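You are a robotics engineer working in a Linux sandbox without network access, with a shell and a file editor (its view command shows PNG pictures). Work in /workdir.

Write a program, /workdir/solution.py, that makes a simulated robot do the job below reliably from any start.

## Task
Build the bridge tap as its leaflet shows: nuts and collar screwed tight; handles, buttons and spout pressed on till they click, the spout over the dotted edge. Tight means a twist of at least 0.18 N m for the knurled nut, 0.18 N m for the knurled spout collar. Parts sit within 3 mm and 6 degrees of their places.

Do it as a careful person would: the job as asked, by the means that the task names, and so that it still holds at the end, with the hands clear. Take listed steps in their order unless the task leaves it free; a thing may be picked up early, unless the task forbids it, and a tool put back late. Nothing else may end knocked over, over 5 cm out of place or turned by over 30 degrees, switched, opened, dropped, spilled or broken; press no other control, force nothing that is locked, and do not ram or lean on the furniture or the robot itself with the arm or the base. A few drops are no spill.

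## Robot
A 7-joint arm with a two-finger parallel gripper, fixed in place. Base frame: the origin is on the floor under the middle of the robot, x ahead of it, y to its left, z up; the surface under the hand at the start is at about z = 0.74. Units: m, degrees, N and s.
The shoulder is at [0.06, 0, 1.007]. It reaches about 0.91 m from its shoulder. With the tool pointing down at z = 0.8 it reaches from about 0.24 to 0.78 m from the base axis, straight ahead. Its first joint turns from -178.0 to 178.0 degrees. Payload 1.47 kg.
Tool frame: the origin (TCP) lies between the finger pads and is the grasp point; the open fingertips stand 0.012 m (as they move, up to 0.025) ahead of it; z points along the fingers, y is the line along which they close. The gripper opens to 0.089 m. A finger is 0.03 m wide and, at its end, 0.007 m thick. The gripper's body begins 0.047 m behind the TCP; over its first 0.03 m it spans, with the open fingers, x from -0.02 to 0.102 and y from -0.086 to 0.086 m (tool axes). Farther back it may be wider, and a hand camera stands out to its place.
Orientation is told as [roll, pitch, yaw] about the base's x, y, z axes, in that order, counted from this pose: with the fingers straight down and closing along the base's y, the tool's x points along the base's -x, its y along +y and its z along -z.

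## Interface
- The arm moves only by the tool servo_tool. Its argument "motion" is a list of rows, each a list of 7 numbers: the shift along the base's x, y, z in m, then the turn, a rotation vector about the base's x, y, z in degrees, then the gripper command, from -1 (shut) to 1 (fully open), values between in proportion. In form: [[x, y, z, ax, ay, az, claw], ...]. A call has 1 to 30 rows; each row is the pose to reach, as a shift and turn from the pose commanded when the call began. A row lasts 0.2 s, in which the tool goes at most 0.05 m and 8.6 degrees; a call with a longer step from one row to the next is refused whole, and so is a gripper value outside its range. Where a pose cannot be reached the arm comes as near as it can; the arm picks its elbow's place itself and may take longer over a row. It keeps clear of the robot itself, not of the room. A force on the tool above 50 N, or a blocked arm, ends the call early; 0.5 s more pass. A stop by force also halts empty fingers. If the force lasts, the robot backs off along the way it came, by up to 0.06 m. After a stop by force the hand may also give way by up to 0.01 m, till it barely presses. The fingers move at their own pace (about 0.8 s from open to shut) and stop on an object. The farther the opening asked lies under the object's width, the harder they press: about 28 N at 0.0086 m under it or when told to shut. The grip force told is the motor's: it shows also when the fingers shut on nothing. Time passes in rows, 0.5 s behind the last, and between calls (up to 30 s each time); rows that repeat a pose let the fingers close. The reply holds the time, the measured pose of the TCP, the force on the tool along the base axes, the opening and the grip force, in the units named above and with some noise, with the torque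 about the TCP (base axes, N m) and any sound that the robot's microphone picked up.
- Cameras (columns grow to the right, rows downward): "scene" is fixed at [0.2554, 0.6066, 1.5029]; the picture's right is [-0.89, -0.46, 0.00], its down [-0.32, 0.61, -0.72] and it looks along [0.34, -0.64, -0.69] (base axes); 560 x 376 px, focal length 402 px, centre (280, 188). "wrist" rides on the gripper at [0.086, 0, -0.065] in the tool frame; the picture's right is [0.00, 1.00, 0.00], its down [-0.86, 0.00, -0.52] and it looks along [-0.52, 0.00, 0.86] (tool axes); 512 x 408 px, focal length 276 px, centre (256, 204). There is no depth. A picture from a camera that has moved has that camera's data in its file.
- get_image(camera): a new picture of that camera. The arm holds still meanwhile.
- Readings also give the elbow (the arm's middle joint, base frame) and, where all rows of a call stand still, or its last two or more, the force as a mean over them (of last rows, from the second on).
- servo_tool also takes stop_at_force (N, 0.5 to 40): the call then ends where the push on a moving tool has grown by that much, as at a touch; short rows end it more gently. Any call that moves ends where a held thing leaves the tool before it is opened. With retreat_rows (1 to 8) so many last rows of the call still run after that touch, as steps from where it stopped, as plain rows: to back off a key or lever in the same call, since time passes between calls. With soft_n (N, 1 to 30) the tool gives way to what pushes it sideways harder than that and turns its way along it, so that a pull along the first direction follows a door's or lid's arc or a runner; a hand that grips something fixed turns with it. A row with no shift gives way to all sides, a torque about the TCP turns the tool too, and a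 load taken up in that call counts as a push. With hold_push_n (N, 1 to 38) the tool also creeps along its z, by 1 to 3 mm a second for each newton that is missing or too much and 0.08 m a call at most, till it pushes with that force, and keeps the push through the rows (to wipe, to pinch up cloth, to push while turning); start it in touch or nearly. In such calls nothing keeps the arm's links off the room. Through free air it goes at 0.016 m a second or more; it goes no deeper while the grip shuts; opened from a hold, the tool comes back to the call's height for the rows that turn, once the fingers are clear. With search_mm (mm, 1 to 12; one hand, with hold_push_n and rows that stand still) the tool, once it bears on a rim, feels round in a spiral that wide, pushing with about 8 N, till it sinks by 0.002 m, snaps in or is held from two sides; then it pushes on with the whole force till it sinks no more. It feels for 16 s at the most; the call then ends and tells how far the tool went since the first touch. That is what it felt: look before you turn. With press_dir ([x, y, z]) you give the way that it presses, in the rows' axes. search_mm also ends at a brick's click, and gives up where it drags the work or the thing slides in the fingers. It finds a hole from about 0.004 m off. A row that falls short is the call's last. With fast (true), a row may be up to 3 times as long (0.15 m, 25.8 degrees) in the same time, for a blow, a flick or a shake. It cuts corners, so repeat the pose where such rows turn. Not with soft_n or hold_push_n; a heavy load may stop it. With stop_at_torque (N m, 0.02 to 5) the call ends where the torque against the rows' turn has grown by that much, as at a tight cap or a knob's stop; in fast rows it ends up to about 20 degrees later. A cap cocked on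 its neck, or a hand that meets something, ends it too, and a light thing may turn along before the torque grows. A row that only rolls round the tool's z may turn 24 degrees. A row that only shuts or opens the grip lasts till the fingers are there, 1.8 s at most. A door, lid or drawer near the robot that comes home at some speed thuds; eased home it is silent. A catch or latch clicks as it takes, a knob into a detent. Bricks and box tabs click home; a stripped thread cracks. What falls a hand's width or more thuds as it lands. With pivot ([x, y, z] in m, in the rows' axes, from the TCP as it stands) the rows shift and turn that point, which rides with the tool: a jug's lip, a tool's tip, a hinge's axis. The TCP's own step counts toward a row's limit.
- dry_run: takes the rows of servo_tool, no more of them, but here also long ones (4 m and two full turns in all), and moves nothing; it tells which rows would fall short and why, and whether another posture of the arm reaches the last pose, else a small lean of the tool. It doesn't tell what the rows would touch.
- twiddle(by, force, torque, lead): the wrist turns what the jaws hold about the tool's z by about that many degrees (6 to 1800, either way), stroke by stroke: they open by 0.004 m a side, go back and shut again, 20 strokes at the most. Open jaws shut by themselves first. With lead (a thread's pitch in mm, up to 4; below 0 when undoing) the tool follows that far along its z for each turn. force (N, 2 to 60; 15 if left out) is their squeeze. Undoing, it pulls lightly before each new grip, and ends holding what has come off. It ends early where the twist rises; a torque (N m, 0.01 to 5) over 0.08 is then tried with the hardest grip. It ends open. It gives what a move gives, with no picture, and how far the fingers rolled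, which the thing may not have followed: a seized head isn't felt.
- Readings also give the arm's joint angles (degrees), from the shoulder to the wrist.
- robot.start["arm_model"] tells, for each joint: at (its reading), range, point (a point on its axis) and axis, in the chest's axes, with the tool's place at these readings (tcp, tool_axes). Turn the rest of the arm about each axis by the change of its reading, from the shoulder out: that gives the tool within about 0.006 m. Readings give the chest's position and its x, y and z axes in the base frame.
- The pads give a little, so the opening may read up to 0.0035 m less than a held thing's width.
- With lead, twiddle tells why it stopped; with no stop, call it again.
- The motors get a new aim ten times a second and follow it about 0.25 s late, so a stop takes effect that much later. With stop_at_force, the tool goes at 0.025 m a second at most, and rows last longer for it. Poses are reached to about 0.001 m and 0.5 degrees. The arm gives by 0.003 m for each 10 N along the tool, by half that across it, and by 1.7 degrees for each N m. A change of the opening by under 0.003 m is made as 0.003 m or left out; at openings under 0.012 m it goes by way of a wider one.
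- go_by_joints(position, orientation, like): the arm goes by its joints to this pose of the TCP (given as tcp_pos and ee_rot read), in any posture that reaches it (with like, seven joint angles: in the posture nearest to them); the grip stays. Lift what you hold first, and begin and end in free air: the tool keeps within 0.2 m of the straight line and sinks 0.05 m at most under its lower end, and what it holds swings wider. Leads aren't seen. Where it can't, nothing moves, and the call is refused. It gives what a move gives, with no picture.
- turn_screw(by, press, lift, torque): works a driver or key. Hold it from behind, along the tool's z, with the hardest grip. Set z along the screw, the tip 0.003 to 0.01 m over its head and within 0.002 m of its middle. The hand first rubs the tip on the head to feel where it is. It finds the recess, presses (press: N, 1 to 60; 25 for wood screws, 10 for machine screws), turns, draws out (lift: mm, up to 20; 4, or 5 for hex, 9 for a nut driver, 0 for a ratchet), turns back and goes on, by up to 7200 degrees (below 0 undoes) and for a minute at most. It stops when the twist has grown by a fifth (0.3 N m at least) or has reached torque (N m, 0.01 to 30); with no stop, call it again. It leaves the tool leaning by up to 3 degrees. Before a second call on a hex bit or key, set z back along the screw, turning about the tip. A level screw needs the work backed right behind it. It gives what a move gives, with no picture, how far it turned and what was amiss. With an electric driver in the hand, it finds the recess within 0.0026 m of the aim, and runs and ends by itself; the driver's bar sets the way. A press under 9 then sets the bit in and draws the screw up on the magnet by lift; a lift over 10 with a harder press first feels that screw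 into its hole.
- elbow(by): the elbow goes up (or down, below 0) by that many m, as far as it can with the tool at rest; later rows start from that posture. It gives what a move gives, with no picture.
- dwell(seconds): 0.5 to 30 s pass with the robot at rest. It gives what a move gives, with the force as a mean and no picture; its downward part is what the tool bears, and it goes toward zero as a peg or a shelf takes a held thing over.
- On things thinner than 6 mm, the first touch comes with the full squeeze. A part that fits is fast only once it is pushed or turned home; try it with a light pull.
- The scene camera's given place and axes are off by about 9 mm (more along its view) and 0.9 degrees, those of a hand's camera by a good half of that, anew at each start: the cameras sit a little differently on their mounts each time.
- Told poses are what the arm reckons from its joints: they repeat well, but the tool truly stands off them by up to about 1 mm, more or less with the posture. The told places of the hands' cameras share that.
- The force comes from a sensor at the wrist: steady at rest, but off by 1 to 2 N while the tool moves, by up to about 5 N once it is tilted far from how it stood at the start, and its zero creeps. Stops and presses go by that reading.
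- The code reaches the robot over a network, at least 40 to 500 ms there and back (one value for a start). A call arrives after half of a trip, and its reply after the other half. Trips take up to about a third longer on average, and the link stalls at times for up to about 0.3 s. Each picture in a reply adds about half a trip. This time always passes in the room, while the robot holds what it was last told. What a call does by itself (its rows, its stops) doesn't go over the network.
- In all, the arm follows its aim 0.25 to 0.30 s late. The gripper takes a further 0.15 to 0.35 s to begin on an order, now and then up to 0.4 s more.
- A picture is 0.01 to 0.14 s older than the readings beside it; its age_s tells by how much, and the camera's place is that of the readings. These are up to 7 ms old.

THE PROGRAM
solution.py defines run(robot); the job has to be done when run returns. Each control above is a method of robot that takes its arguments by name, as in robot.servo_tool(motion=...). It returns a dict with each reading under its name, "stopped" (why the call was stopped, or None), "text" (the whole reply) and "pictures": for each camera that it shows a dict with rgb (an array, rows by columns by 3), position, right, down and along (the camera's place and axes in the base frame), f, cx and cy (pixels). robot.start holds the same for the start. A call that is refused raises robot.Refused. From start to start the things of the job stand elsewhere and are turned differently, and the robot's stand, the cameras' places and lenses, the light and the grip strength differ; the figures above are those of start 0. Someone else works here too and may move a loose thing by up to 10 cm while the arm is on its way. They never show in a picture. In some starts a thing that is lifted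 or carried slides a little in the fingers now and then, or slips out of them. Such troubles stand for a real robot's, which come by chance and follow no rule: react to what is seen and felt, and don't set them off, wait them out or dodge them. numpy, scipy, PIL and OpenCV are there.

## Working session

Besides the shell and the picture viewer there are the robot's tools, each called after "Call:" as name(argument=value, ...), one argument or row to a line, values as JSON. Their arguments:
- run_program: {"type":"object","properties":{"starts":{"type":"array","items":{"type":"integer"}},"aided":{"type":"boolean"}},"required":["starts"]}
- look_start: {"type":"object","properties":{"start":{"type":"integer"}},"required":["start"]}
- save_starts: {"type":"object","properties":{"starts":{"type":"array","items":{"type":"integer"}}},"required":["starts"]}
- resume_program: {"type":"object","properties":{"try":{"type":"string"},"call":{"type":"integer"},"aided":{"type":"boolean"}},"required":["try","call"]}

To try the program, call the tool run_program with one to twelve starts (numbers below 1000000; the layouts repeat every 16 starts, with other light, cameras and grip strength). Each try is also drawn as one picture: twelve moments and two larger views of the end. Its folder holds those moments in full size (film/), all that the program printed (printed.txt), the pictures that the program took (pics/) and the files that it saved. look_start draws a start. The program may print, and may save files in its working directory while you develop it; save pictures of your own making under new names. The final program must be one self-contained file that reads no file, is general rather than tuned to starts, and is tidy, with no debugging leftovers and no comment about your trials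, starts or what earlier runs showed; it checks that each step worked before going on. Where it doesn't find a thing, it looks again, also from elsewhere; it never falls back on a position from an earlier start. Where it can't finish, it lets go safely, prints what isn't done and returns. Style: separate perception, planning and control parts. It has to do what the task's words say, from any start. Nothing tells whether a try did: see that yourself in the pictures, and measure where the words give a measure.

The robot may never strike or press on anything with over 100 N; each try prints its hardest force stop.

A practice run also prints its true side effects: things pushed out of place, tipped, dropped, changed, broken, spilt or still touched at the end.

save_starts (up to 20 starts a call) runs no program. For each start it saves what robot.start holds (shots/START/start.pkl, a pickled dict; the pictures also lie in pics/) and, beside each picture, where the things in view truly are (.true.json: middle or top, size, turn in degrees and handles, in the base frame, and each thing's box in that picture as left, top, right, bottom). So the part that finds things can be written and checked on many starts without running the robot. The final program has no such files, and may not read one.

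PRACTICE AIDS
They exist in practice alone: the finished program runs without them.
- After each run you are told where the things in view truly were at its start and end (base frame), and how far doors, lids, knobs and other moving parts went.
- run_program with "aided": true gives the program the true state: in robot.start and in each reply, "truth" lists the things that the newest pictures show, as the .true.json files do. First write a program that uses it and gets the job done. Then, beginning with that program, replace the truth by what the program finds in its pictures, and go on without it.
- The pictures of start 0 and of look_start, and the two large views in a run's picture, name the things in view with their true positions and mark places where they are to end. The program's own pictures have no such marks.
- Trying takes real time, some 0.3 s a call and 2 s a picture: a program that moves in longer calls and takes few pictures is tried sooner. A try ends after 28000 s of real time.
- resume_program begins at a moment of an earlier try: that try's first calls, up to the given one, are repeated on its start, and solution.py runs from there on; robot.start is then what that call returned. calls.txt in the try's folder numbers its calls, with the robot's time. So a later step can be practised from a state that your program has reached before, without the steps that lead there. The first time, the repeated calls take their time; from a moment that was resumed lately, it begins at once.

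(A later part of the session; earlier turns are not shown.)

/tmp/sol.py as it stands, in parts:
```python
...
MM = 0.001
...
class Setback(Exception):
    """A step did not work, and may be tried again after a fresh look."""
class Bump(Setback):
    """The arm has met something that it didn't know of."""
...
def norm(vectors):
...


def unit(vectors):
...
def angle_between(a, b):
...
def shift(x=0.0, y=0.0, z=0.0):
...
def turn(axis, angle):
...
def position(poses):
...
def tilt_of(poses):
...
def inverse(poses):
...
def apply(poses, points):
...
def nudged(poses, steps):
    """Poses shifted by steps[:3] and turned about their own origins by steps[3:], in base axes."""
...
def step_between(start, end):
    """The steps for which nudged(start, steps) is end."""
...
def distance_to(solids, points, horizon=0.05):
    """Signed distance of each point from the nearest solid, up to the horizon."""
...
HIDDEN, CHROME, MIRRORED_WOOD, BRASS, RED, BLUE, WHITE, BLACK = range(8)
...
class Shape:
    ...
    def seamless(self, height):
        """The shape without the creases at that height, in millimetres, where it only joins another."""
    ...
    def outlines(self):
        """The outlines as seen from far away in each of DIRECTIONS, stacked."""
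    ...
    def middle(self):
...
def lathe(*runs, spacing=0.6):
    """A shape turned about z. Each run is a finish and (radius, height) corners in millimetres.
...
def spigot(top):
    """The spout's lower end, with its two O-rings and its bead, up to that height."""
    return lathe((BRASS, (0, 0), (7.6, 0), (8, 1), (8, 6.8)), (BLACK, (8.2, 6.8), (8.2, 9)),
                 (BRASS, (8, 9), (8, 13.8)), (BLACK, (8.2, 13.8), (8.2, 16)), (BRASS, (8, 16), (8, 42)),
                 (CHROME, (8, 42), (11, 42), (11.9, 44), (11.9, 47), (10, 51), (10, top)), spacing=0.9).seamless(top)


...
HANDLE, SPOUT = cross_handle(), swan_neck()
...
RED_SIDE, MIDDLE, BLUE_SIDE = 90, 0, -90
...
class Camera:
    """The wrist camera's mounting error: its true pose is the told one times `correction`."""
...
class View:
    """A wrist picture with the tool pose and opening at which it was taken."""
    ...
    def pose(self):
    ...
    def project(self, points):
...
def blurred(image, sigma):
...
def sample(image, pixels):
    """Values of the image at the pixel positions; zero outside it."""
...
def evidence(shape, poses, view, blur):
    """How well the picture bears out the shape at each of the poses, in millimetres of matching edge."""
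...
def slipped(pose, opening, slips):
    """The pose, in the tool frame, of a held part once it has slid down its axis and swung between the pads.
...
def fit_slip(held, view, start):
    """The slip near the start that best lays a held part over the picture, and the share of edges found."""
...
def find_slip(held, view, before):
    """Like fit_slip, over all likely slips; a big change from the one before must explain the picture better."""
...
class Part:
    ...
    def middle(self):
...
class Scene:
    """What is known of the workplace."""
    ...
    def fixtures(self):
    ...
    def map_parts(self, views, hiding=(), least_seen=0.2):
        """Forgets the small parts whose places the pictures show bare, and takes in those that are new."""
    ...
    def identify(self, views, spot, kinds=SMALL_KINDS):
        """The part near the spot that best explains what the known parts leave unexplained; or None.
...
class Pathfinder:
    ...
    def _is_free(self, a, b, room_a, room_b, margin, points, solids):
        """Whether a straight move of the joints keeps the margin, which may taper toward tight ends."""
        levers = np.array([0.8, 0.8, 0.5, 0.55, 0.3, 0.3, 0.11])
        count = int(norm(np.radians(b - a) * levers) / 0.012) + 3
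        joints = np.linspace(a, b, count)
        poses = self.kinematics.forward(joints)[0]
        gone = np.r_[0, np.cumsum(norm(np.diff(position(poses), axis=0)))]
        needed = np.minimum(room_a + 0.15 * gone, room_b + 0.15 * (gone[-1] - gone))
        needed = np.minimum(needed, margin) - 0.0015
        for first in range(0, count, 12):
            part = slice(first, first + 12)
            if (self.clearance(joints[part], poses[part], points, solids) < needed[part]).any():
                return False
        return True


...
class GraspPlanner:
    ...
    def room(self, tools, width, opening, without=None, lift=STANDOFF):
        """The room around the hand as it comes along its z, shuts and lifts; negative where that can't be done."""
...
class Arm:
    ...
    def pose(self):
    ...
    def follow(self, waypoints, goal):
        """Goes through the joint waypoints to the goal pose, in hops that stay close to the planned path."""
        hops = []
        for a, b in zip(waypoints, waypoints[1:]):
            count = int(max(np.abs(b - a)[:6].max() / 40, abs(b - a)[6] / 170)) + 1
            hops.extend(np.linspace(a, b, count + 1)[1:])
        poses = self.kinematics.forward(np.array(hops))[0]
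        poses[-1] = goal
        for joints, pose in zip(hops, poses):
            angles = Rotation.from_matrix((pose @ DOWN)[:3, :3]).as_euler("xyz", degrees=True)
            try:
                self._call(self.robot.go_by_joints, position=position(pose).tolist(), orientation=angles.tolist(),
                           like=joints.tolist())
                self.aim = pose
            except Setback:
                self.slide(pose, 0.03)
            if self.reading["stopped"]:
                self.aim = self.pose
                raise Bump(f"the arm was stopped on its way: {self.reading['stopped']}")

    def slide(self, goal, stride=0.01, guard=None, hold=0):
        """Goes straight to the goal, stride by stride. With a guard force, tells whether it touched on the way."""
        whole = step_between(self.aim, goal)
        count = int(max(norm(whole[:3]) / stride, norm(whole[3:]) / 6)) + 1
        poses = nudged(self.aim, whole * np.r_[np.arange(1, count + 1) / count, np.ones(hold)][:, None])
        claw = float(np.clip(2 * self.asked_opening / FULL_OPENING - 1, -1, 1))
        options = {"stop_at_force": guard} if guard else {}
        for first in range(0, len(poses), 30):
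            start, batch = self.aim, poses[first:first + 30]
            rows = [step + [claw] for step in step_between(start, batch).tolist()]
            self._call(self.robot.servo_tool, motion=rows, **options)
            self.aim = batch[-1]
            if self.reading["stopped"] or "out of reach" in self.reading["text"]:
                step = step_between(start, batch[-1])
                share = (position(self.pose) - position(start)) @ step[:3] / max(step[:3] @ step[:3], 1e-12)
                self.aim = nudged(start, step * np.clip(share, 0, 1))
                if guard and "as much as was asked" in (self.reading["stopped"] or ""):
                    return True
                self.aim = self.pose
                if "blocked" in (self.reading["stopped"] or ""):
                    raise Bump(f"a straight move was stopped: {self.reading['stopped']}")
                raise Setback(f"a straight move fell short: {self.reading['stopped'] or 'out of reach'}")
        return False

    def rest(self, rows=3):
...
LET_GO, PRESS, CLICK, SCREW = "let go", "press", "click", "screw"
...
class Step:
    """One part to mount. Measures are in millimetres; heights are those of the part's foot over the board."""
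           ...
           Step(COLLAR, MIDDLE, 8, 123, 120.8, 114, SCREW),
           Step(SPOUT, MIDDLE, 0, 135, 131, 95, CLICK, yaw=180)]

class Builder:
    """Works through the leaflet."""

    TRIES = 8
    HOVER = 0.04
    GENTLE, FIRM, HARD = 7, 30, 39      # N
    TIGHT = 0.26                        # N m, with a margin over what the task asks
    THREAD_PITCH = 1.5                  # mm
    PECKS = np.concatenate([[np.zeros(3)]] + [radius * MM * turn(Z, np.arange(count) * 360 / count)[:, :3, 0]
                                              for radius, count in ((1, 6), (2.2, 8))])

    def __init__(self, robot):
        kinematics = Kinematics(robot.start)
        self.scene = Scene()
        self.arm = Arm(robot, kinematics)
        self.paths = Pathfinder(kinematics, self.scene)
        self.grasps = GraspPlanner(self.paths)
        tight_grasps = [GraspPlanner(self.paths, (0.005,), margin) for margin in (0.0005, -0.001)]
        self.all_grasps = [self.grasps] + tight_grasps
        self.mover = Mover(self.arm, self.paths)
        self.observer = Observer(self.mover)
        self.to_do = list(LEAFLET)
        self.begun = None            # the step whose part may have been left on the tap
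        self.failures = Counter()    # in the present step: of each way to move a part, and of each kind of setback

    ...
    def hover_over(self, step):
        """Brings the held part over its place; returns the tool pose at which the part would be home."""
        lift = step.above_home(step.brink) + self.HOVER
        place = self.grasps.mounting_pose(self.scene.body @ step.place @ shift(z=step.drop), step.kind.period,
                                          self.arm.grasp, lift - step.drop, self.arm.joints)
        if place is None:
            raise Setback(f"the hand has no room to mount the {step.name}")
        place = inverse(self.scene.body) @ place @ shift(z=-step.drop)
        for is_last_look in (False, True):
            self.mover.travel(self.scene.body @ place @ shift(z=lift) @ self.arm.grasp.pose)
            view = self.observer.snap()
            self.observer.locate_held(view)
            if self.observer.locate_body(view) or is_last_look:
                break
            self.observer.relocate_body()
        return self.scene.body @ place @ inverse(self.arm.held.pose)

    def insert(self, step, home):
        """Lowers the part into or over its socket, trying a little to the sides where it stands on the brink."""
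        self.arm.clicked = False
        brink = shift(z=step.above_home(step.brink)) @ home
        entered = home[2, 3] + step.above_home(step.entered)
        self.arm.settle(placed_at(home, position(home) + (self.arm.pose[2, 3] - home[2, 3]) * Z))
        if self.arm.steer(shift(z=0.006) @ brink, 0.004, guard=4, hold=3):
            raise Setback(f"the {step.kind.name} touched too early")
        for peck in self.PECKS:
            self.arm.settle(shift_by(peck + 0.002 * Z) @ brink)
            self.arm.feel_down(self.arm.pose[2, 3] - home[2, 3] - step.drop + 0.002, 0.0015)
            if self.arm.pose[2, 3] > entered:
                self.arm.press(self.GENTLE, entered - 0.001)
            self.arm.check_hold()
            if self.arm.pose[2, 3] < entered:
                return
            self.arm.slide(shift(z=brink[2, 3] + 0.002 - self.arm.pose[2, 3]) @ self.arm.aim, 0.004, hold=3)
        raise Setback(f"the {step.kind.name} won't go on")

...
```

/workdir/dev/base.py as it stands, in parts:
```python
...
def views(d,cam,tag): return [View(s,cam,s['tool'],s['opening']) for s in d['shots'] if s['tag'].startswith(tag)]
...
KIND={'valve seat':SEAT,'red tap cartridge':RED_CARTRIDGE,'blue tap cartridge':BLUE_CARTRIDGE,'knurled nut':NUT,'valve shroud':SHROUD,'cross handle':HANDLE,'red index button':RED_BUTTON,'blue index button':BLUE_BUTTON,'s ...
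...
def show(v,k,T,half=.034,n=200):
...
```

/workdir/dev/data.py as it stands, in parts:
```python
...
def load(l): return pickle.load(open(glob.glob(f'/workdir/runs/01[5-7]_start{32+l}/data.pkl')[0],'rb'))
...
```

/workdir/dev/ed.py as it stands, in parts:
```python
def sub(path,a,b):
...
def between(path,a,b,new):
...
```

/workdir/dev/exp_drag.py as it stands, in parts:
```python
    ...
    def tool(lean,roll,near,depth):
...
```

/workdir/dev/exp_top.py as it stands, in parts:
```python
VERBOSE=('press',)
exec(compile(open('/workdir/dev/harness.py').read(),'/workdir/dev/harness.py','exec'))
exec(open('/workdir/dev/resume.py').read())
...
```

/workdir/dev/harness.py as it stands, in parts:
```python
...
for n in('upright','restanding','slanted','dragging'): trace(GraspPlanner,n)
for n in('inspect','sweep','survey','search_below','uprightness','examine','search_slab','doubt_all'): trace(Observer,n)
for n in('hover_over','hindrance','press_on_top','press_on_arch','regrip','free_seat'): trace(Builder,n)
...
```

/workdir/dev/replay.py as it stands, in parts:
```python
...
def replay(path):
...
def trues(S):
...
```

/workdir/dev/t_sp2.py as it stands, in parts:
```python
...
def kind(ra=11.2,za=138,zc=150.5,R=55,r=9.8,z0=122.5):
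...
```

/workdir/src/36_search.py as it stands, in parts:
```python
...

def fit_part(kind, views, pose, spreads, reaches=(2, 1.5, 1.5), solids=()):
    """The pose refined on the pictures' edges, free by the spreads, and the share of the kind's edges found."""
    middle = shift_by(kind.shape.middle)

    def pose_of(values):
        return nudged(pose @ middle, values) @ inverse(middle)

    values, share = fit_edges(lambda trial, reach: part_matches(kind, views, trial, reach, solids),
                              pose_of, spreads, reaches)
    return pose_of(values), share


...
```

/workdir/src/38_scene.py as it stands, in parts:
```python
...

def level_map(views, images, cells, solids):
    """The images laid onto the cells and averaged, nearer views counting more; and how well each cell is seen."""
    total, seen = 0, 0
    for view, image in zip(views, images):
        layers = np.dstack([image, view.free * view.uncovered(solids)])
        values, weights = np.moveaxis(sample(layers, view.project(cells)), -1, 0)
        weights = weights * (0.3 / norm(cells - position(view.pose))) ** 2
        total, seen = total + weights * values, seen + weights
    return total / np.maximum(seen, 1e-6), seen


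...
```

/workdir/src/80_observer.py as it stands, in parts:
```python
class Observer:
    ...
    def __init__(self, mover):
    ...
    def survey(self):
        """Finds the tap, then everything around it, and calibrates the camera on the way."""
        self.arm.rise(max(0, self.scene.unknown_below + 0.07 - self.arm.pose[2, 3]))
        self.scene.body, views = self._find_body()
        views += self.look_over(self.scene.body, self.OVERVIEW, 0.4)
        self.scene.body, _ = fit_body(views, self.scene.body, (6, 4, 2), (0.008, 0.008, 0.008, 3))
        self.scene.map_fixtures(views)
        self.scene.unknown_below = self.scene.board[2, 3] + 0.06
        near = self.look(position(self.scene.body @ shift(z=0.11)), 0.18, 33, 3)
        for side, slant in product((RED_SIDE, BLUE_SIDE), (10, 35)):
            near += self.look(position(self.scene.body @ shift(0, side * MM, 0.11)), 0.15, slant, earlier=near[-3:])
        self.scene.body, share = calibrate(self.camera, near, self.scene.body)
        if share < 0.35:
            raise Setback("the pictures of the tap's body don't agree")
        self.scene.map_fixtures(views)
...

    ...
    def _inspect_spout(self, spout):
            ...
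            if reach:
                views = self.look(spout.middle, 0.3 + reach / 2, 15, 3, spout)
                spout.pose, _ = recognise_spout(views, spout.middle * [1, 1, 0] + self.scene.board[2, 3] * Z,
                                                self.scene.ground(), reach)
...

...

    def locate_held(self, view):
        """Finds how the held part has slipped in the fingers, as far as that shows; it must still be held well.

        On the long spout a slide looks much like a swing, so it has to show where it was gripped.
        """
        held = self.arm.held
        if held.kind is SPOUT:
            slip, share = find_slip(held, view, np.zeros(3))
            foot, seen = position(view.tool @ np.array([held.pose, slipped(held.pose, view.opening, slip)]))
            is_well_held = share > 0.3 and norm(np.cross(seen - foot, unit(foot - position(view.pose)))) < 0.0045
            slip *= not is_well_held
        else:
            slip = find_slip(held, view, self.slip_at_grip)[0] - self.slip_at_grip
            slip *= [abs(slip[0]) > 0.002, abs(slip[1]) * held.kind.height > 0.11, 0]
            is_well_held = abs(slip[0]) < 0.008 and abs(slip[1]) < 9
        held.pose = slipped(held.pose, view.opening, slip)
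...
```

```bash
cd /workdir; cat > dev/mk_held.py <<'E'
from replay import *
out=[]
for f in sorted(glob.glob('/workdir/runs/*/data.pkl')):
    d=pickle.load(open(f,'rb'))
    for s in d['shots']:
        if s.get('held') and s['held'][0]=='spout' and 'hover' in s['tag']: out.append(dict(s,name=f.split('/')[-2]))
print(len(out)); pickle.dump(out,open('/workdir/v/held.pkl','wb'))
E
cat > dev/t_x.py <<'E'
from replay import *
np.set_printoptions(precision=1); ims=[]
for s in pickle.load(open('/workdir/v/held.pkl','rb')):
    cam=Camera(); cam.correction=s['corr']; v=View(s,cam,s['tool'],s['opening']); held=Part(SPOUT,s['held'][1]); t=[t for t in s['truth'] if 'swan' in t['name']]
    slip,share=find_slip(held,v,np.zeros(3)); P=v.tool@slipped(held.pose,v.opening,slip); foot,seen=position(v.tool@held.pose),position(P); sight=unit(foot-position(v.pose))
    lat=np.cross(seen-foot,sight)@v.tool[:3,1]
    print(s['name'],s['call'],'slip',slip*[1e3,1,1e3],'sh %.2f lat %.1f a%.0f'%(share,lat*1e3,angle_between(sight,-Z)),'true',t and (t[0]['tilt'],t[0]['yaw'],(np.array(t[0]['centre'])-Part(SPOUT,v.tool@held.pose).middle)*1e3))
    if s['name'][:3]=='032' and s['name'][-3:] in('130','132'): ims.append(show(v,SPIGOT,P,.04,250))
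ims=(ims+[ims[0]*0]*10)[:10]; cv2.imwrite('/workdir/v/a.png',np.vstack([np.hstack(ims[:5]),np.hstack(ims[5:])])[...,::-1])
E
cd dev; export OMP_NUM_THREADS=1; python3 mk_held.py; python3 t_x.py
```

```text
42
018_start50 832 slip [-1.9 -1.4  0.8] sh 0.41 lat 3.2 a9 true (3, -91.0, array([ 0.2,  0. , -0.5]))
020_start50 236 slip [-0.3 -0.8 -0.3] sh 0.69 lat 1.1 a51 true (1, -90.0, array([ 0. , -0.7,  1.4]))
020_start55 205 slip [-2.3  0.  -0. ] sh 0.60 lat 1.7 a48 true (1, -135.0, array([ 0.9, -0.2,  4.1]))
020_start56 244 slip [-2.8 -0.7 -0. ] sh 0.61 lat 2.9 a52 true (1, -90.0, array([0.8, 0.1, 4.7]))
021_start72 1104 slip [-0.3 -1.3  0.9] sh 0.66 lat 1.7 a51 true (0, -90.0, array([0.6, 1. , 1.6]))
021_start75 1172 slip [-0.4 -1.2  0.2] sh 0.56 lat 1.7 a45 true (1, -90.0, array([ 0.5, -0.1,  1.8]))
021_start76 1496 slip [ 0.8 -0.6  0.6] sh 0.70 lat 0.2 a51 true (0, -89.0, array([ 0.5,  0.8, -0.5]))
021_start77 1058 slip [ 1.9 -0.7  0.9] sh 0.68 lat -0.3 a42 true (0, -90.0, array([1.1, 0.5, 0.7]))
023_start84 1545 slip [3.4 1.9 0.1] sh 0.55 lat -5.0 a41 true (4, -88.0, array([ 0.2, -2.5, -0.9]))
023_start89 1064 slip [ 0.7 -1.5  0.1] sh 0.67 lat 1.9 a37 true (0, -89.0, array([ 0.7, -1.5,  0.7]))
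023_start94 1022 slip [ 0.3 -1.2  0.7] sh 0.72 lat 1.3 a50 true (0, -90.0, array([0.8, 0.2, 1.1]))
025_start100 1151 slip [ 0.3 -1.   0.3] sh 0.63 lat 1.3 a39 true (1, -88.0, array([ 1.2, -1.6,  1.9]))
025_start100 1199 slip [-3.9 22.7 -0.1] sh 0.41 lat -17.7 a51 true (26, -82.0, array([ 1.5, -7.6, -0.8]))
025_start100 1246 slip [-2.1 -0.7  0.3] sh 0.64 lat 2.5 a51 true (0, -89.0, array([0.4, 1.6, 3.1]))
025_start101 1135 slip [ 1.3  2.4 -0.4] sh 0.63 lat -3.6 a48 true (4, -88.0, array([ 0.4, -3.4,  0.3]))
025_start103 1310 slip [ 1.6 -0.9  0.5] sh 0.67 lat 0.3 a40 true (1, -132.0, array([-1.6, -2.5,  1.1]))
025_start103 1393 slip [-0.7 -1.2  0.4] sh 0.70 lat 1.9 a52 true (1, -135.0, array([1.1, 0.3, 2.6]))
025_start96 1185 slip [ 0.4 -1.2  0.3] sh 0.65 lat 1.6 a40 true (0, -89.0, array([ 0.2, -1.4,  0.6]))
025_start96 1250 slip [-1.7 -0.1  0.5] sh 0.75 lat 1.5 a53 true (0, -89.0, array([0.2, 1.3, 3.1]))
025_start96 1325 slip [-1.7 -1.2 -0.5] sh 0.78 lat 2.7 a52 true (0, -90.0, array([ 0.2, -0.8,  2.6]))
025_start98 1319 slip [-0.5 -0.9 -0.2] sh 0.51 lat 1.7 a45 true (0, -89.0, array([ 0.8, -1.3,  0.7]))
025_start98 1384 slip [-0.8 -0.5  0.4] sh 0.67 lat 1.4 a49 true (0, -90.0, array([0.5, 1. , 2.1]))
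025_start99 1495 slip [ 0.7 -1.1  0.5] sh 0.58 lat 0.7 a48 true (0, -88.0, array([ 0.9, -2. ,  0.6]))
025_start99 1565 slip [-2.  -0.1  0.8] sh 0.35 lat 1.7 a51 true (3, -88.0, array([0.8, 2.8, 6.4]))
025_start99 1570 slip [-1.3 -1.1  0.1] sh 0.41 lat 2.8 a9 true (62, -117.0, array([-1.3, -3.9,  5.7]))
025_start99 1573 slip [-2.1 -0.9  0.1] sh 0.42 lat 3.1 a9 true (62, 79.0, array([0.3, 3.5, 6. ]))
025_start99 1578 slip [-2.6 -0.2  0.5] sh 0.44 lat 2.4 a21 true (32, 2.0, array([-0.2,  0.8,  6.6]))
025_start99 1629 slip [-1.6 -0.9  0.4] sh 0.62 lat 2.5 a48 true (1, -90.0, array([0.2, 0.5, 2.8]))
032_start129 1098 slip [ 0.4 -1.   0.7] sh 0.51 lat 1.1 a46 true (1, -89.0, array([0.8, 0.5, 0.6]))
032_start130 1013 slip [14.3  4.2  0.4] sh 0.43 lat -15.8 a40 true (3, -92.0, array([  0.4,   1.8, -17.5]))
032_start130 1115 slip [0.3 1.6 0. ] sh 0.56 lat -1.9 a50 true (3, -88.0, array([ 0.5, -2.7,  0.9]))
032_start130 1154 slip [5.5 3.  1. ] sh 0.60 lat -7.9 a52 true (4, -88.0, array([ 0.5, -2.3, -5.1]))
032_start130 1193 slip [-1.1 -0.7  1.1] sh 0.68 lat 1.7 a52 true (0, -91.0, array([0.1, 0.9, 1.7]))
032_start131 2282 slip [ 0.7 -0.3  0.4] sh 0.64 lat -0.2 a48 true (1, -89.0, array([ 0.3, -0.1,  2.3]))
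032_start131 2320 slip [-0.3 -0.4  0.9] sh 0.72 lat 0.7 a51 true (1, -90.0, array([0.6, 0.9, 2. ]))
032_start132 1909 slip [3.8 1.4 0.3] sh 0.61 lat -4.5 a41 true (3, -89.0, array([ 0.2, -1.8, -2.3]))
032_start132 1950 slip [-1.8 -1.   0.7] sh 0.65 lat 2.6 a53 true (0, -91.0, array([0.6, 0.5, 2. ]))
032_start132 1989 slip [0.8 1.3 1.1] sh 0.66 lat -2.1 a53 true (3, -89.0, array([ 0.4, -1.9, -0.6]))
032_start132 2146 slip [-4.  10.5  0.1] sh 0.57 lat -14.5 a46 true (12, -90.0, array([0.2, 6.2, 6.9]))
032_start132 2184 slip [-1.2 -0.6  0.3] sh 0.66 lat 1.7 a53 true (1, -90.0, array([0. , 1.8, 2.7]))
032_start135 2095 slip [ 1.4 -1.9  0.7] sh 0.44 lat 1.9 a41 true (1, -135.0, array([ 0.1, -0.5,  0.7]))
032_start135 2135 slip [-1.  -0.9  0.9] sh 0.51 lat 1.9 a52 true (1, -135.0, array([-0.1, -0.8,  1.8]))
```

View /workdir/v/a.png

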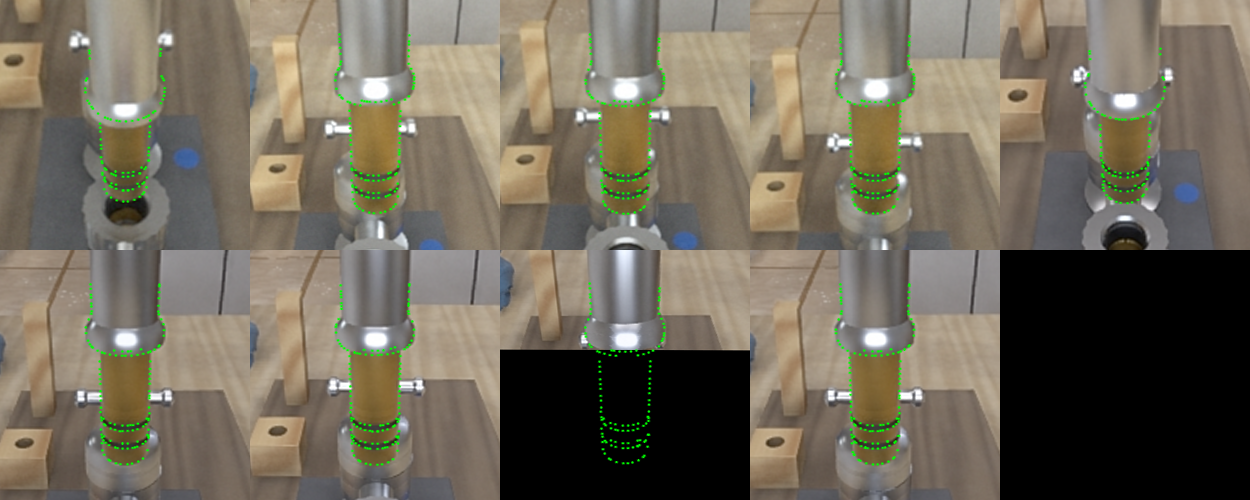

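```bash
cd /workdir; cat > dev/t_x.py <<'E'
from replay import *
np.set_printoptions(precision=1); rows=[]; ims=[]
for s in pickle.load(open('/workdir/v/held.pkl','rb')):
    cam=Camera(); cam.correction=s['corr']; v=View(s,cam,s['tool'],s['opening']); held=Part(SPOUT,s['held'][1]); t=[t for t in s['truth'] if 'swan' in t['name']][0]
    if t['tilt']>1: continue
    P=v.tool@held.pose; dz=t['centre'][2]-Part(SPOUT,P).middle[2]; P=shift(z=dz)@P
    # unrolled front line of the tube: colour along z
    eye=position(inverse(P)@v.pose); f=unit(eye*[1,1,0]); zs=np.arange(-6,60,.1)*MM; out=[]
    strip=[]
    for a in np.linspace(-40,40,21):
        pts=zs[:,None]*Z+.008*(turn(Z,a)[:3,:3]@f); strip.append(sample(v.smooth,v.project(apply(P,pts))[None])[0])
    strip=np.array(strip); ims.append(strip); pr=strip.mean(0); br=pr.mean(1); yel=pr[:,0]-pr[:,2]
    z=zs*1e3; g=lambda lo,hi,q:z[(z>lo)&(z<hi)][q[(z>lo)&(z<hi)].argmax()]
    rows.append([g(-4,5,np.abs(np.gradient(yel))),g(5,12,-br),g(12,20,-br),g(33,50,-np.gradient(yel)),angle_between(eye,Z)])
rows=np.array(rows); print(rows.T); print(np.median(rows,0))
cv2.imwrite('/workdir/v/a.png',cv2.resize((np.vstack(ims)[...,::-1]*255).astype('u1'),None,fx=1.5,fy=1))
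E
cd dev; export OMP_NUM_THREADS=1; python3 t_x.py
```

```text
[[-3.5  4.7  5.   0.5  1.1  0.9  5.   3.   0.4  1.1  0.4  0.2 -0.1  2.3  5.   1.   2.2 -0.   0.4  0.8  1.4  0.7  4.   5.   1.6 -0.5  3.   1.1]
 [ 7.7  6.5  6.5  8.5  8.2  8.4  6.6  9.5  8.   7.8  7.8  6.9  7.3  9.3  6.6  8.2  9.2  7.4  7.9  8.1  9.1  8.2  5.3  6.7  8.7  6.9  9.7  8.4]
 [14.7 13.7 13.7 15.4 15.3 15.6 13.8 16.5 15.  15.  14.8 14.  14.3 16.3 13.7 15.2 16.2 14.5 14.9 15.2 16.  15.3 12.5 13.9 15.7 14.  16.4 15.3]
 [39.6 38.4 38.9 39.6 39.  40.6 37.5 38.7 39.6 37.9 39.9 36.6 39.2 39.1 39.3 40.  39.6 39.1 39.2 39.6 39.7 40.4 37.1 38.8 40.9 39.4 38.6 40.3]
 [51.5 48.9 53.2 51.9 45.4 50.6 42.1 37.8 50.7 39.6 52.  40.6 53.  40.4 53.3 53.2 45.1 49.1 48.6 48.3 46.7 52.6 48.3 52.  53.7 53.9 40.7 52.9]]
[ 1.1  7.9 15.  39.2 49.8]
```

```bash
cd /workdir; cat > dev/t_x.py <<'E'
from replay import *
np.set_printoptions(precision=2); D=[]
for s in pickle.load(open('/workdir/v/held.pkl','rb')):
    cam=Camera(); cam.correction=s['corr']; v=View(s,cam,s['tool'],s['opening']); held=Part(SPOUT,s['held'][1]); t=[t for t in s['truth'] if 'swan' in t['name']][0]
    if t['tilt']<=1: D.append((v,held,t['centre'][2]-Part(SPOUT,v.tool@held.pose).middle[2]))
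def model(r=8,ro=8.2,rb=11.9,rt=10,z0=0,zb=42,r0=11,zt=47,zm=44):
    return lathe((BRASS, (0, z0), (r-.4, z0), (r, z0+1), (r, 6.8)), (BLACK, (ro, 6.8), (ro, 9)),(BRASS, (r, 9), (r, 13.8)), (BLACK, (ro, 13.8), (ro, 16)), (BRASS, (r, 16), (r, zb)),(CHROME, (r, zb), (r0, zb), (rb, zm), (rb, zt), (rt, 51), (rt, 60)), spacing=0.9).seamless(60)
for kw in [{},dict(r=7.8),dict(r=7.8,ro=8),dict(rb=11.6),dict(rb=12.2),dict(rt=9.7),dict(z0=.7),dict(zb=43,zm=45),dict(zb=41,zm=43),dict(r0=11.8,zm=43),dict(r0=10)]:
    SPIGOT=replace(SPOUT,shape=model(**kw)); R=[]
    for v,h,dz in D:
        sl,sh=fit_slip(h,v,np.array([-dz,0,0])); R.append([(sl[0]+dz)*1e3,sl[1],sh])
    print(kw,np.mean(R,0),np.std(R,0))
E
cd dev; export OMP_NUM_THREADS=1; python3 t_x.py
```

```text
{} [ 0.85 -0.57  0.61] [0.6  0.59 0.11]
{'r': 7.8} [ 0.85 -0.57  0.61] [0.6  0.59 0.11]
{'r': 7.8, 'ro': 8} [ 0.85 -0.57  0.61] [0.6  0.59 0.11]
{'rb': 11.6} [ 0.85 -0.57  0.61] [0.6  0.59 0.11]
{'rb': 12.2} [ 0.85 -0.57  0.61] [0.6  0.59 0.11]
{'rt': 9.7} [ 0.85 -0.57  0.61] [0.6  0.59 0.11]
{'z0': 0.7} [ 0.85 -0.57  0.61] [0.6  0.59 0.11]
{'zb': 43, 'zm': 45} [ 0.85 -0.57  0.61] [0.6  0.59 0.11]
{'zb': 41, 'zm': 43} [ 0.85 -0.57  0.61] [0.6  0.59 0.11]
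{'r0': 11.8, 'zm': 43} [ 0.85 -0.57  0.61] [0.6  0.59 0.11]
{'r0': 10} [ 0.85 -0.57  0.61] [0.6  0.59 0.11]
```

```bash
cd /workdir; sed -i 's/    SPIGOT=replace(SPOUT,shape=model(\*\*kw)); R=\[\]/    fit_slip.__globals__["SPIGOT"]=replace(SPOUT,shape=model(**kw)); R=[]/; s/sl,sh=fit_slip(h,v,np.array(\[-dz,0,0\]))/sl,sh=find_slip(h,v,np.zeros(3))/' dev/t_x.py; cd dev; export OMP_NUM_THREADS=1; python3 t_x.py
```

```text
{} [ 1.4  -0.88  0.64] [0.7  0.41 0.08]
{'r': 7.8} [ 1.36 -0.71  0.64] [0.68 0.41 0.08]
{'r': 7.8, 'ro': 8} [ 1.31 -0.67  0.65] [0.67 0.41 0.08]
{'rb': 11.6} [ 1.37 -0.85  0.61] [0.67 0.37 0.07]
{'rb': 12.2} [ 1.45 -0.91  0.64] [0.69 0.38 0.08]
{'rt': 9.7} [ 1.37 -0.85  0.63] [0.68 0.41 0.07]
{'z0': 0.7} [ 1.33 -0.8   0.61] [0.73 0.38 0.08]
{'zb': 43, 'zm': 45} [ 1.63 -0.99  0.6 ] [1.33 0.59 0.08]
{'zb': 41, 'zm': 43} [ 0.55 -0.34  0.62] [0.75 0.55 0.07]
{'r0': 11.8, 'zm': 43} [ 0.6  -0.33  0.66] [0.65 0.44 0.07]
{'r0': 10} [ 1.73 -1.04  0.59] [1.13 0.55 0.08]
```

```bash
cd /workdir; cat > dev/mk_cand.py <<'E'
from replay import *
import random
G=Scene.identify.__globals__; R=random.Random(0); LOG=[]; CUR={}
_rec=G['recognise']; _fit=G['fit_part']; _id=Scene.identify; _lm=G['level_map']
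def rec(kind,*a): r=_rec(kind,*a); CUR['ev'][kind.name]=r[1]; return r
def fit(kind,*a,**k): r=_fit(kind,*a,**k); CUR['sh'][kind.name]=r[1]; return r
def lm(views,images,cells,solids): r=_lm(views,images,cells,solids); CUR['map']=(cells,)+r; return r
def ident(self,views,spot,*a):
    CUR.update(ev={},sh={}); p=_id(self,views,spot,*a); at=p.middle if p else spot
    T=[t for t in CUR['T'] if norm((np.array(t['centre'])-at)[:2])<.02]
    cells,fo,seen=CUR['map']; i,j=np.unravel_index(norm((cells-spot)[...,:2]).argmin(),fo.shape); pad=lambda m:np.pad(m,20)[i:i+41,j:j+41].astype('f2')
    LOG.append(dict(run=CUR['run'],tag=CUR['tag'],kind=p and p.kind.name,e=p and p.evidence,ev=CUR['ev'],sh=CUR['sh'],true=T and KIND[T[0]['name']].name or None,ttilt=T and T[0]['tilt'],tilt=p and tilt_of(p.pose),
      local=apply(inverse(self.board),at[None])[0],at=at,n=len(views),dist=norm(position(views[0].pose)-spot),fix=distance_to(self.fixtures(),at,.2),sur=distance_to(self.surroundings,at,.2),fo=pad(fo),seen=pad(seen),
      each=p and [evidence(p.kind.shape,p.pose[None],v,.0003)[0] for v in views],spout=min([norm((np.array(t['centre'])-at)[:2]) for t in CUR['S']]+[1])))
    return p
G.update(recognise=rec,fit_part=fit,level_map=lm); Scene.identify=ident
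fs=[f[:-9] for f in sorted(glob.glob('/workdir/runs/0[23][1-9]_*/data.pkl')) if f[-22:-19] not in('029',)][::-1][int(sys.argv[1])::2]
for path in fs:
    try: d,sc=replay(path)
    except Exception as e: print(path,e); continue
    groups=[[s for s in d['shots'] if s['tag'].startswith('survey')][-15:-7]]; cur=[]; more=[]
    for s in d['shots']+[dict(tag='')]:
        if cur and (s['tag']!=cur[0]['tag'] or len(cur)==3 and 'sweep' not in s['tag']): more.append(cur); cur=[]
        if s['tag'].endswith(('sweep','search_below','inspect')): cur.append(s)
    for tag,n in(('sweep',2),('search_below',4),('inspect',10)):
        L=[g for g in more if g[0]['tag'].endswith(tag)]; groups+=R.sample(L,min(n if '032' in path or tag!='inspect' else 2,len(L)))
    for g in groups:
        CUR.update(run=path[-12:],tag=g[0]['tag'].split('/')[-1].replace('_find_body','survey'),T=trues(g),S=[t for s in g for t in s['truth'] if 'swan' in t['name'] and t['centre'][2]<.8])
        sc.mounted=[Part(st.kind,st.place) for st in LEAFLET[:g[0]['step']]]; sc.loose=[Part(SPOUT,sc.board@SPOUT_ON_STAND)]
        sc.map_parts([s['v'] for s in g])
    pickle.dump(LOG,open('/workdir/v/cand%s.pkl'%sys.argv[1],'wb')); print(path,len(LOG),flush=True)
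E
cd dev; export OMP_NUM_THREADS=1; (timeout 1500 python3 mk_cand.py 0 > /tmp/p1.txt 2>&1 &); (timeout 1500 python3 mk_cand.py 1 > /tmp/p2.txt 2>&1 &); sleep 570; cat /tmp/p1.txt /tmp/p2.txt
```

```text
/workdir/runs/032_start135 90
/workdir/runs/032_start131 162
/workdir/runs/032_start129 215
/workdir/runs/025_start99 282
/workdir/runs/025_start96 307
/workdir/runs/032_start132 105
/workdir/runs/032_start130 183
/workdir/runs/032_start122 267
```

```bash
cd /workdir; cat > /tmp/e.py <<'E'
import sys; sys.path.insert(0,'/workdir/dev')
from ed import *
sub('src/22_kit.py','(CHROME, (8, 42), (11, 42), (11.9, 44), (11.9, 47), (10, 51), (10, top))','(CHROME, (8, 42), (11.8, 42), (11.8, 47), (10, 51), (10, top))')
sub('src/70_control.py','''            if self.reading["stopped"]:
                self.aim = self.pose
                raise Bump(f"the arm was stopped on its way: {self.reading['stopped']}")
''','''            if self.reading["stopped"]:
                raise self._shortfall()

    def _shortfall(self):
        """Takes the arm's aim back to where a move has ended early; returns the setback that this is."""
        self.aim, reason = self.pose, self.reading["stopped"] or "out of reach"
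        has_met_something = "blocked" in reason or "passed its limit" in reason
        return (Bump if has_met_something else Setback)(f"a move fell short: {reason}")
''')
between('src/70_control.py','''            if self.reading["stopped"] or "out of reach" in self.reading["text"]:''','        return False\n\n    def rest','''            if guard and "as much as was asked" in (self.reading["stopped"] or ""):
                step = step_between(start, batch[-1])
                share = (position(self.pose) - position(start)) @ step[:3] / max(step[:3] @ step[:3], 1e-12)
                self.aim = nudged(start, step * np.clip(share, 0, 1))
                return True
            if self.reading["stopped"] or "out of reach" in self.reading["text"]:
                raise self._shortfall()
''')
between('src/80_observer.py','    def locate_held(self, view):',None,'''    def locate_held(self, view):
        """Finds how the held part has slipped in the fingers, as far as that shows; it must still be held well."""
        held = self.arm.held
        if held.kind is SPOUT:
            slip, share = find_slip(held, view, np.zeros(3))
            slip *= [1, abs(slip[1]) > 1.2, 0]
            is_well_held = share > 0.3 and -0.006 < slip[0] < 0.018 and abs(slip[1]) < 6
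        else:
            slip = find_slip(held, view, self.slip_at_grip)[0] - self.slip_at_grip
            slip *= [abs(slip[0]) > 0.002, abs(slip[1]) * held.kind.height > 0.11, 0]
            is_well_held = abs(slip[0]) < 0.008 and abs(slip[1]) < 9
        held.pose = slipped(held.pose, view.opening, slip)
        if not is_well_held:
            raise Setback(f"the {held.kind.name} has slipped in the fingers")
''')
sub('src/90_job.py','Step(SPOUT, MIDDLE, 0, 135, 131, 95, CLICK, yaw=180)','Step(SPOUT, MIDDLE, 0, 138, 125, 95, CLICK, yaw=180)')
sub('src/90_job.py','TRIES = 8','TRIES = 12')
sub('src/90_job.py','''        return self.scene.body @ place @ inverse(self.arm.held.pose)
''','''        home, grasp = self.scene.body @ place @ inverse(self.arm.held.pose), self.arm.grasp
        if self.all_grasps[1].room(shift(z=[step.drop + 0.006]) @ home, grasp.width, grasp.opening)[0] <= 0:
            raise Setback(f"the {step.kind.name} has slipped so that the hand has no room to mount it")
        return home
''')
sub('src/90_job.py','''        for peck in self.PECKS:
''','''        swings = np.array([3, -3, 6, -6] if step.kind is SPOUT else [])[:, None] * MM * unit(np.cross(home[:3, 1], Z))
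        for peck in np.concatenate([[np.zeros(3)], swings, self.PECKS]):
''')
between('src/90_job.py','    PECKS = np.concatenate','\n    def __init__(self, robot):','''    PECKS = np.concatenate([radius * MM * turn(Z, np.arange(count) * 360 / count)[:, :3, 0]
                            for radius, count in ((1, 6), (2.2, 8))])
''')
sub('src/90_job.py','''        """Lowers the part into or over its socket, trying a little to the sides where it stands on the brink."""
''','''        """Lowers the part into or over its socket, trying a little to the sides where it stands on the brink.

        The long spout is first tried along the line on which its foot may have swung between the pads.
        """
''')
E
python3 /tmp/e.py; python3 dev/build.py /tmp/sol.py; sleep 420; cat /tmp/p1.txt /tmp/p2.txt | wc -l
```

```text
undefined set()
unused ['_', 'run']
foreign attrs on own objects set()
2562 lines; long: 0
20
```

```bash
cd /workdir; sleep 200; cat > dev/t_x.py <<'E'
from base import *
L=sum((pickle.load(open('/workdir/v/cand%d.pkl'%i,'rb')) for i in(0,1)),[]); L=[c for c in L if c['spout']>.14]
np.set_printoptions(precision=2)
P=lambda v:np.percentile(v,[0,5,25,50,75,95,100]) if len(v) else ''
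for c in L:
    c['s']=c['sh'].get(c['kind'],0); c['E']=c['ev'].get(c['kind'],0); c['out']=max(abs(c['local'][0])-.125,abs(c['local'][1])-.37,0)
    fo=c['fo'].astype('f4')*(c['seen']>.2); r=np.hypot(*np.mgrid[-20:21,-20:21])*3; b=blurred(fo,2); c['peak']=b[20,20]; c['ring']=b[(r>40)&(r<46)].max(); c['unseen']=(c['seen'][r<30]<=.2).mean()
for far in(True,False):
    S=[c for c in L if (c['dist']>.22)==far]; print('FAR' if far else 'NEAR',len(S))
    for name,T in(('right',[c for c in S if c['true'] and c['true']==c['kind']]),('wrong',[c for c in S if c['true'] and c['kind'] and c['true']!=c['kind']]),('missed',[c for c in S if c['true'] and not c['kind']]),('phantom',[c for c in S if not c['true'] and c['kind']]),('none',[c for c in S if not c['true'] and not c['kind']])):
        print(' ',name,len(T))
        if name in('right','wrong','phantom'):
            for k in('s','E','out','sur','peak','ring','unseen'): print('    ',k,P([c[k] for c in T]))
        if name in('wrong','missed'):
            for c in T[:22]: print('       ',c['tag'],c['true'],c['ttilt'],'as',c['kind'],'E%.0f s%.2f | own E%.0f s%.2f n%d'%(c['E'],c['s'],c['ev'][c['true']],c['sh'].get(c['true'],0),c['n']))
E
cd dev; python3 t_x.py;  cat /tmp/p1.txt /tmp/p2.txt | wc -l
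```

```text
FAR 1106
  right 565
     s [0.3  0.41 0.52 0.62 0.7  0.84 0.94]
     E [ 30.81  54.49  84.17 108.96 147.13 217.76 244.15]
     out [0.   0.   0.   0.   0.   0.04 0.08]
     sur [0.02 0.05 0.15 0.2  0.2  0.2  0.2 ]
     peak [0.44 0.66 0.81 0.9  0.96 0.99 1.  ]
     ring [0.   0.   0.02 0.1  0.32 0.77 0.99]
     unseen [0.   0.   0.   0.   0.   0.25 0.65]
  wrong 29
     s [0.04 0.13 0.35 0.41 0.49 0.63 0.7 ]
     E [ 31.16  31.53  46.14  69.15 104.58 137.97 150.16]
     out [0.   0.   0.   0.   0.   0.03 0.04]
     sur [0.05 0.06 0.15 0.19 0.2  0.2  0.2 ]
     peak [0.44 0.52 0.64 0.86 0.92 0.97 0.99]
     ring [0.   0.04 0.2  0.36 0.63 0.89 0.95]
     unseen [0.   0.   0.   0.   0.21 0.42 0.47]
        survey valve shroud 0 as spout collar E142 s0.38 | own E141 s0.29 n3
        search_below cross handle 0 as spout collar E49 s0.27 | own E38 s0.24 n1
        inspect red button 180 as spout bush E55 s0.36 | own E30 s0.39 n1
        inspect cross handle 0 as valve shroud E34 s0.04 | own E4 s0.00 n1
        inspect cross handle 0 as spout collar E63 s0.46 | own E20 s0.00 n1
        search_below blue cartridge 90 as blue button E41 s0.54 | own E32 s0.00 n2
        search_below spout bush 0 as spout collar E79 s0.38 | own E59 s0.00 n1
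        inspect cross handle 0 as valve shroud E31 s0.40 | own E5 s0.00 n1
        survey valve shroud 0 as spout collar E124 s0.37 | own E136 s0.31 n3
        inspect blue button 0 as valve seat E62 s0.59 | own E26 s0.00 n1
        inspect cross handle 0 as valve shroud E55 s0.44 | own E37 s0.00 n1
        survey valve shroud 0 as spout collar E111 s0.51 | own E125 s0.41 n3
        search_below cross handle 0 as spout collar E32 s0.46 | own E27 s0.00 n2
        inspect cross handle 0 as valve shroud E40 s0.25 | own E5 s0.00 n1
        survey valve shroud 0 as spout collar E123 s0.41 | own E141 s0.35 n3
        sweep valve seat 107 as valve shroud E88 s0.07 | own E35 s0.00 n1
        search_below cross handle 0 as spout bush E46 s0.45 | own E13 s0.00 n1
        survey valve shroud 0 as spout collar E150 s0.43 | own E144 s0.45 n3
        inspect blue button 180 as valve seat E39 s0.39 | own E16 s0.00 n1
        search_below cross handle 0 as valve shroud E78 s0.35 | own E62 s0.44 n1
        search_below cross handle 0 as spout collar E69 s0.33 | own E29 s0.00 n1
        sweep red cartridge 3 as valve shroud E96 s0.29 | own E-56 s0.00 n2
  missed 8
        inspect spout collar 0 as None E0 s0.00 | own E5 s0.00 n1
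        inspect spout collar 0 as None E0 s0.00 | own E25 s0.00 n1
        search_below cross handle 0 as None E0 s0.00 | own E-8 s0.00 n2
        inspect spout collar 0 as None E0 s0.00 | own E-3 s0.00 n1
        sweep cross handle 107 as None E0 s0.00 | own E24 s0.00 n3
        sweep cross handle 31 as None E0 s0.00 | own E34 s0.13 n3
        sweep cross handle 7 as None E0 s0.00 | own E9 s0.00 n2
        search_below cross handle 0 as None E0 s0.00 | own E-4 s0.00 n2
  phantom 342
     s [0.   0.04 0.23 0.34 0.52 0.72 0.94]
     E [ 25.34  32.91  46.28  66.31  88.67 128.2  205.53]
     out [0.   0.   0.   0.04 0.13 0.22 0.26]
     sur [0.   0.01 0.03 0.1  0.2  0.2  0.2 ]
     peak [0.23 0.37 0.51 0.69 0.89 0.98 1.  ]
     ring [0.   0.   0.12 0.38 0.72 0.97 1.  ]
     unseen [0.   0.   0.13 0.36 0.51 0.72 0.9 ]
  none 162
NEAR 135
  right 118
     s [0.36 0.41 0.51 0.59 0.69 0.8  0.88]
     E [ 43.67  67.23  94.57 117.88 164.26 200.52 227.58]
     out [0.   0.   0.   0.   0.01 0.06 0.2 ]
     sur [0.04 0.05 0.15 0.2  0.2  0.2  0.2 ]
     peak [0.45 0.67 0.78 0.89 0.93 0.99 1.  ]
     ring [0.   0.   0.05 0.1  0.24 0.76 0.96]
     unseen [0.   0.   0.   0.   0.   0.11 0.47]
  wrong 2
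     s [0.28 0.28 0.29 0.3  0.31 0.32 0.32]
     E [39.14 40.07 43.82 48.51 53.19 56.94 57.87]
     out [0. 0. 0. 0. 0. 0. 0.]
     sur [0.17 0.17 0.17 0.18 0.19 0.2  0.2 ]
     peak [0.52 0.54 0.59 0.66 0.72 0.78 0.79]
     ring [0.   0.02 0.1  0.21 0.31 0.39 0.41]
     unseen [0.27 0.28 0.29 0.31 0.33 0.34 0.35]
        inspect spout collar 0 as valve shroud E58 s0.32 | own E29 s0.00 n1
        inspect cross handle 0 as valve seat E39 s0.28 | own E27 s0.00 n1
  missed 6
        inspect spout collar 90 as None E0 s0.00 | own E60 s0.23 n2
        inspect spout collar 90 as None E0 s0.00 | own E51 s0.18 n2
        inspect blue button 180 as None E0 s0.00 | own E18 s0.00 n2
        inspect cross handle 0 as None E0 s0.00 | own E21 s0.00 n1
        inspect knurled nut 0 as None E0 s0.00 | own E27 s0.00 n2
        inspect spout collar 0 as None E0 s0.00 | own E19 s0.00 n1
  phantom 3
     s [0.54 0.56 0.61 0.68 0.69 0.7  0.7 ]
     E [ 37.28  37.28  37.31  37.34 115.25 177.58 193.17]
     out [0.   0.   0.   0.   0.05 0.1  0.11]
     sur [0.01 0.01 0.05 0.08 0.14 0.19 0.2 ]
     peak [0.42 0.42 0.44 0.45 0.72 0.93 0.99]
     ring [0.01 0.01 0.03 0.05 0.11 0.16 0.17]
     unseen [0.   0.04 0.2  0.4  0.47 0.53 0.55]
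  none 6
26
```

```bash
cd /workdir; cat > dev/t_x.py <<'E'
from base import *
from scipy.optimize import minimize
L=sum((pickle.load(open('/workdir/v/cand%d.pkl'%i,'rb')) for i in(0,1)),[]); L=[c for c in L if c['spout']>.14 and c['kind']]
np.set_printoptions(precision=2); KN={k.name:k for k in SMALL_KINDS}
for c in L:
    c['s']=c['sh'].get(c['kind'],0); c['E']=c['ev'].get(c['kind'],0); c['out']=max(abs(c['local'][0])-.125,abs(c['local'][1])-.37,0)
    fo=c['fo'].astype('f4')*(c['seen']>.2); r=np.hypot(*np.mgrid[-20:21,-20:21])*3; b=blurred(fo,2); c['peak']=b[20,20]; c['ring']=b[(r>40)&(r<46)].max(); c['unseen']=(c['seen'][r<30]<=.2).mean()
    c['rel']=c['E']/(KN[c['kind']].shape.outlines.length.mean()*1e3); c['one']=c['n']==1; c['near']=c['fix']<.02; c['chrome']=c['kind'] in('valve shroud','spout collar'); c['1']=1; c['worst']=min(c['each'])/max(max(c['each']),1); c['tilted']=25<c['tilt']<155
print({k:round(KN[k].shape.outlines.length.mean()*1e3) for k in KN})
y=np.array([bool(c['true']) for c in L])
for F in (['1','s','rel','out','one','near','peak','ring','unseen','chrome','worst','tilted'],['1','s','rel','out','near','one'],['1','s','rel','out','near'],['1','s','rel','out'],['1','rel','out','near'],['1','rel','out','near','one'],['1','rel','out','near','chrome']):
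    A=np.array([[c[k] for k in F] for c in L],float); w=minimize(lambda w:np.logaddexp(0,-(2*y-1)*(A@w)).sum()+.002*w@w,np.zeros(len(F))).x; z=A@w
    print(dict(zip(F,w.round(1).tolist())),'loss %.0f'%np.logaddexp(0,-(2*y-1)*z).sum(),'real<0',(z[y]<0).sum(),'real<-2',(z[y]<-2).sum(),'ph>0',(z[~y]>0).sum(),'ph>-2',(z[~y]>-2).sum(),(~y).sum())
    if len(F)==6 and 's' in F:
        for i in np.argsort(-z*~y)[:14]: c=L[i]; print('    ',c['run'],c['tag'],c['kind'],c['at']*1e3,'E%.0f s%.2f n%d z%.1f t%.0f'%(c['E'],c['s'],c['n'],z[i],c['tilt']))
E
cd dev; python3 t_x.py
```

```text
{'valve seat': 117, 'red cartridge': 166, 'blue cartridge': 166, 'knurled nut': 171, 'valve shroud': 174, 'cross handle': 276, 'red button': 95, 'blue button': 95, 'spout bush': 136, 'spout collar': 191}
{'1': -0.2, 's': 2.8, 'rel': 0.3, 'out': -18.0, 'one': -2.0, 'near': -1.6, 'peak': 2.3, 'ring': -1.2, 'unseen': -2.9, 'chrome': -0.4, 'worst': 0.3, 'tilted': -0.5} loss 254 real<0 41 real<-2 4 ph>0 51 ph>-2 147 345
{'1': -0.0, 's': 3.7, 'rel': 1.8, 'out': -23.7, 'near': -2.4, 'one': -2.7} loss 280 real<0 48 real<-2 3 ph>0 69 ph>-2 175 345
     /023_start90 search_below knurled nut [719.98 550.36 758.31] E193 s0.72 n3 z4.8 t2
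     /023_start90 search_below knurled nut [722.11 550.53 758.69] E185 s0.73 n3 z4.7 t3
     /023_start90 search_below knurled nut [717.84 548.27 757.9 ] E191 s0.70 n3 z4.7 t1
     /023_start90 inspect knurled nut [722.97 550.56 758.31] E193 s0.68 n3 z4.6 t0
     /023_start90 search_below red button [560.43 518.87 761.58] E87 s0.71 n3 z4.3 t4
     /023_start90 search_below red button [560.3  519.34 761.56] E86 s0.70 n3 z4.3 t1
     /023_start90 search_below red button [560.37 519.27 761.7 ] E88 s0.68 n3 z4.2 t4
     /025_start99 search_below knurled nut [ 510.01 -398.52  754.65] E176 s0.66 n2 z4.2 t37
     /023_start90 search_below valve shroud [689.91 388.07 765.36] E155 s0.53 n3 z3.6 t3
     /025_start99 search_below valve shroud [ 525.92 -137.88  765.82] E157 s0.51 n3 z3.6 t5
     /025_start99 search_below valve seat [ 464.35 -305.07  744.46] E118 s0.77 n3 z3.5 t6
     /025_start99 search_below valve shroud [ 564.69 -229.02  764.87] E171 s0.44 n3 z3.4 t1
     /023_start90 search_below valve shroud [690.47 387.76 765.67] E150 s0.49 n3 z3.4 t2
     /023_start90 search_below valve shroud [690.1  388.06 765.17] E153 s0.48 n3 z3.4 t2
{'1': -2.3, 's': 4.0, 'rel': 3.0, 'out': -22.8, 'near': -2.4} loss 360 real<0 34 real<-2 1 ph>0 112 ph>-2 185 345
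{'1': -2.6, 's': 4.2, 'rel': 3.2, 'out': -28.3} loss 381 real<0 40 real<-2 1 ph>0 117 ph>-2 220 345
{'1': -0.9, 'rel': 4.2, 'out': -25.0, 'near': -2.5} loss 383 real<0 36 real<-2 3 ph>0 129 ph>-2 195 345
{'1': 1.3, 'rel': 3.0, 'out': -27.1, 'near': -2.5, 'one': -2.7} loss 298 real<0 64 real<-2 2 ph>0 60 ph>-2 191 345
{'1': -0.3, 'rel': 4.4, 'out': -25.3, 'near': -2.6, 'chrome': -1.6} loss 350 real<0 41 real<-2 2 ph>0 100 ph>-2 187 345
```

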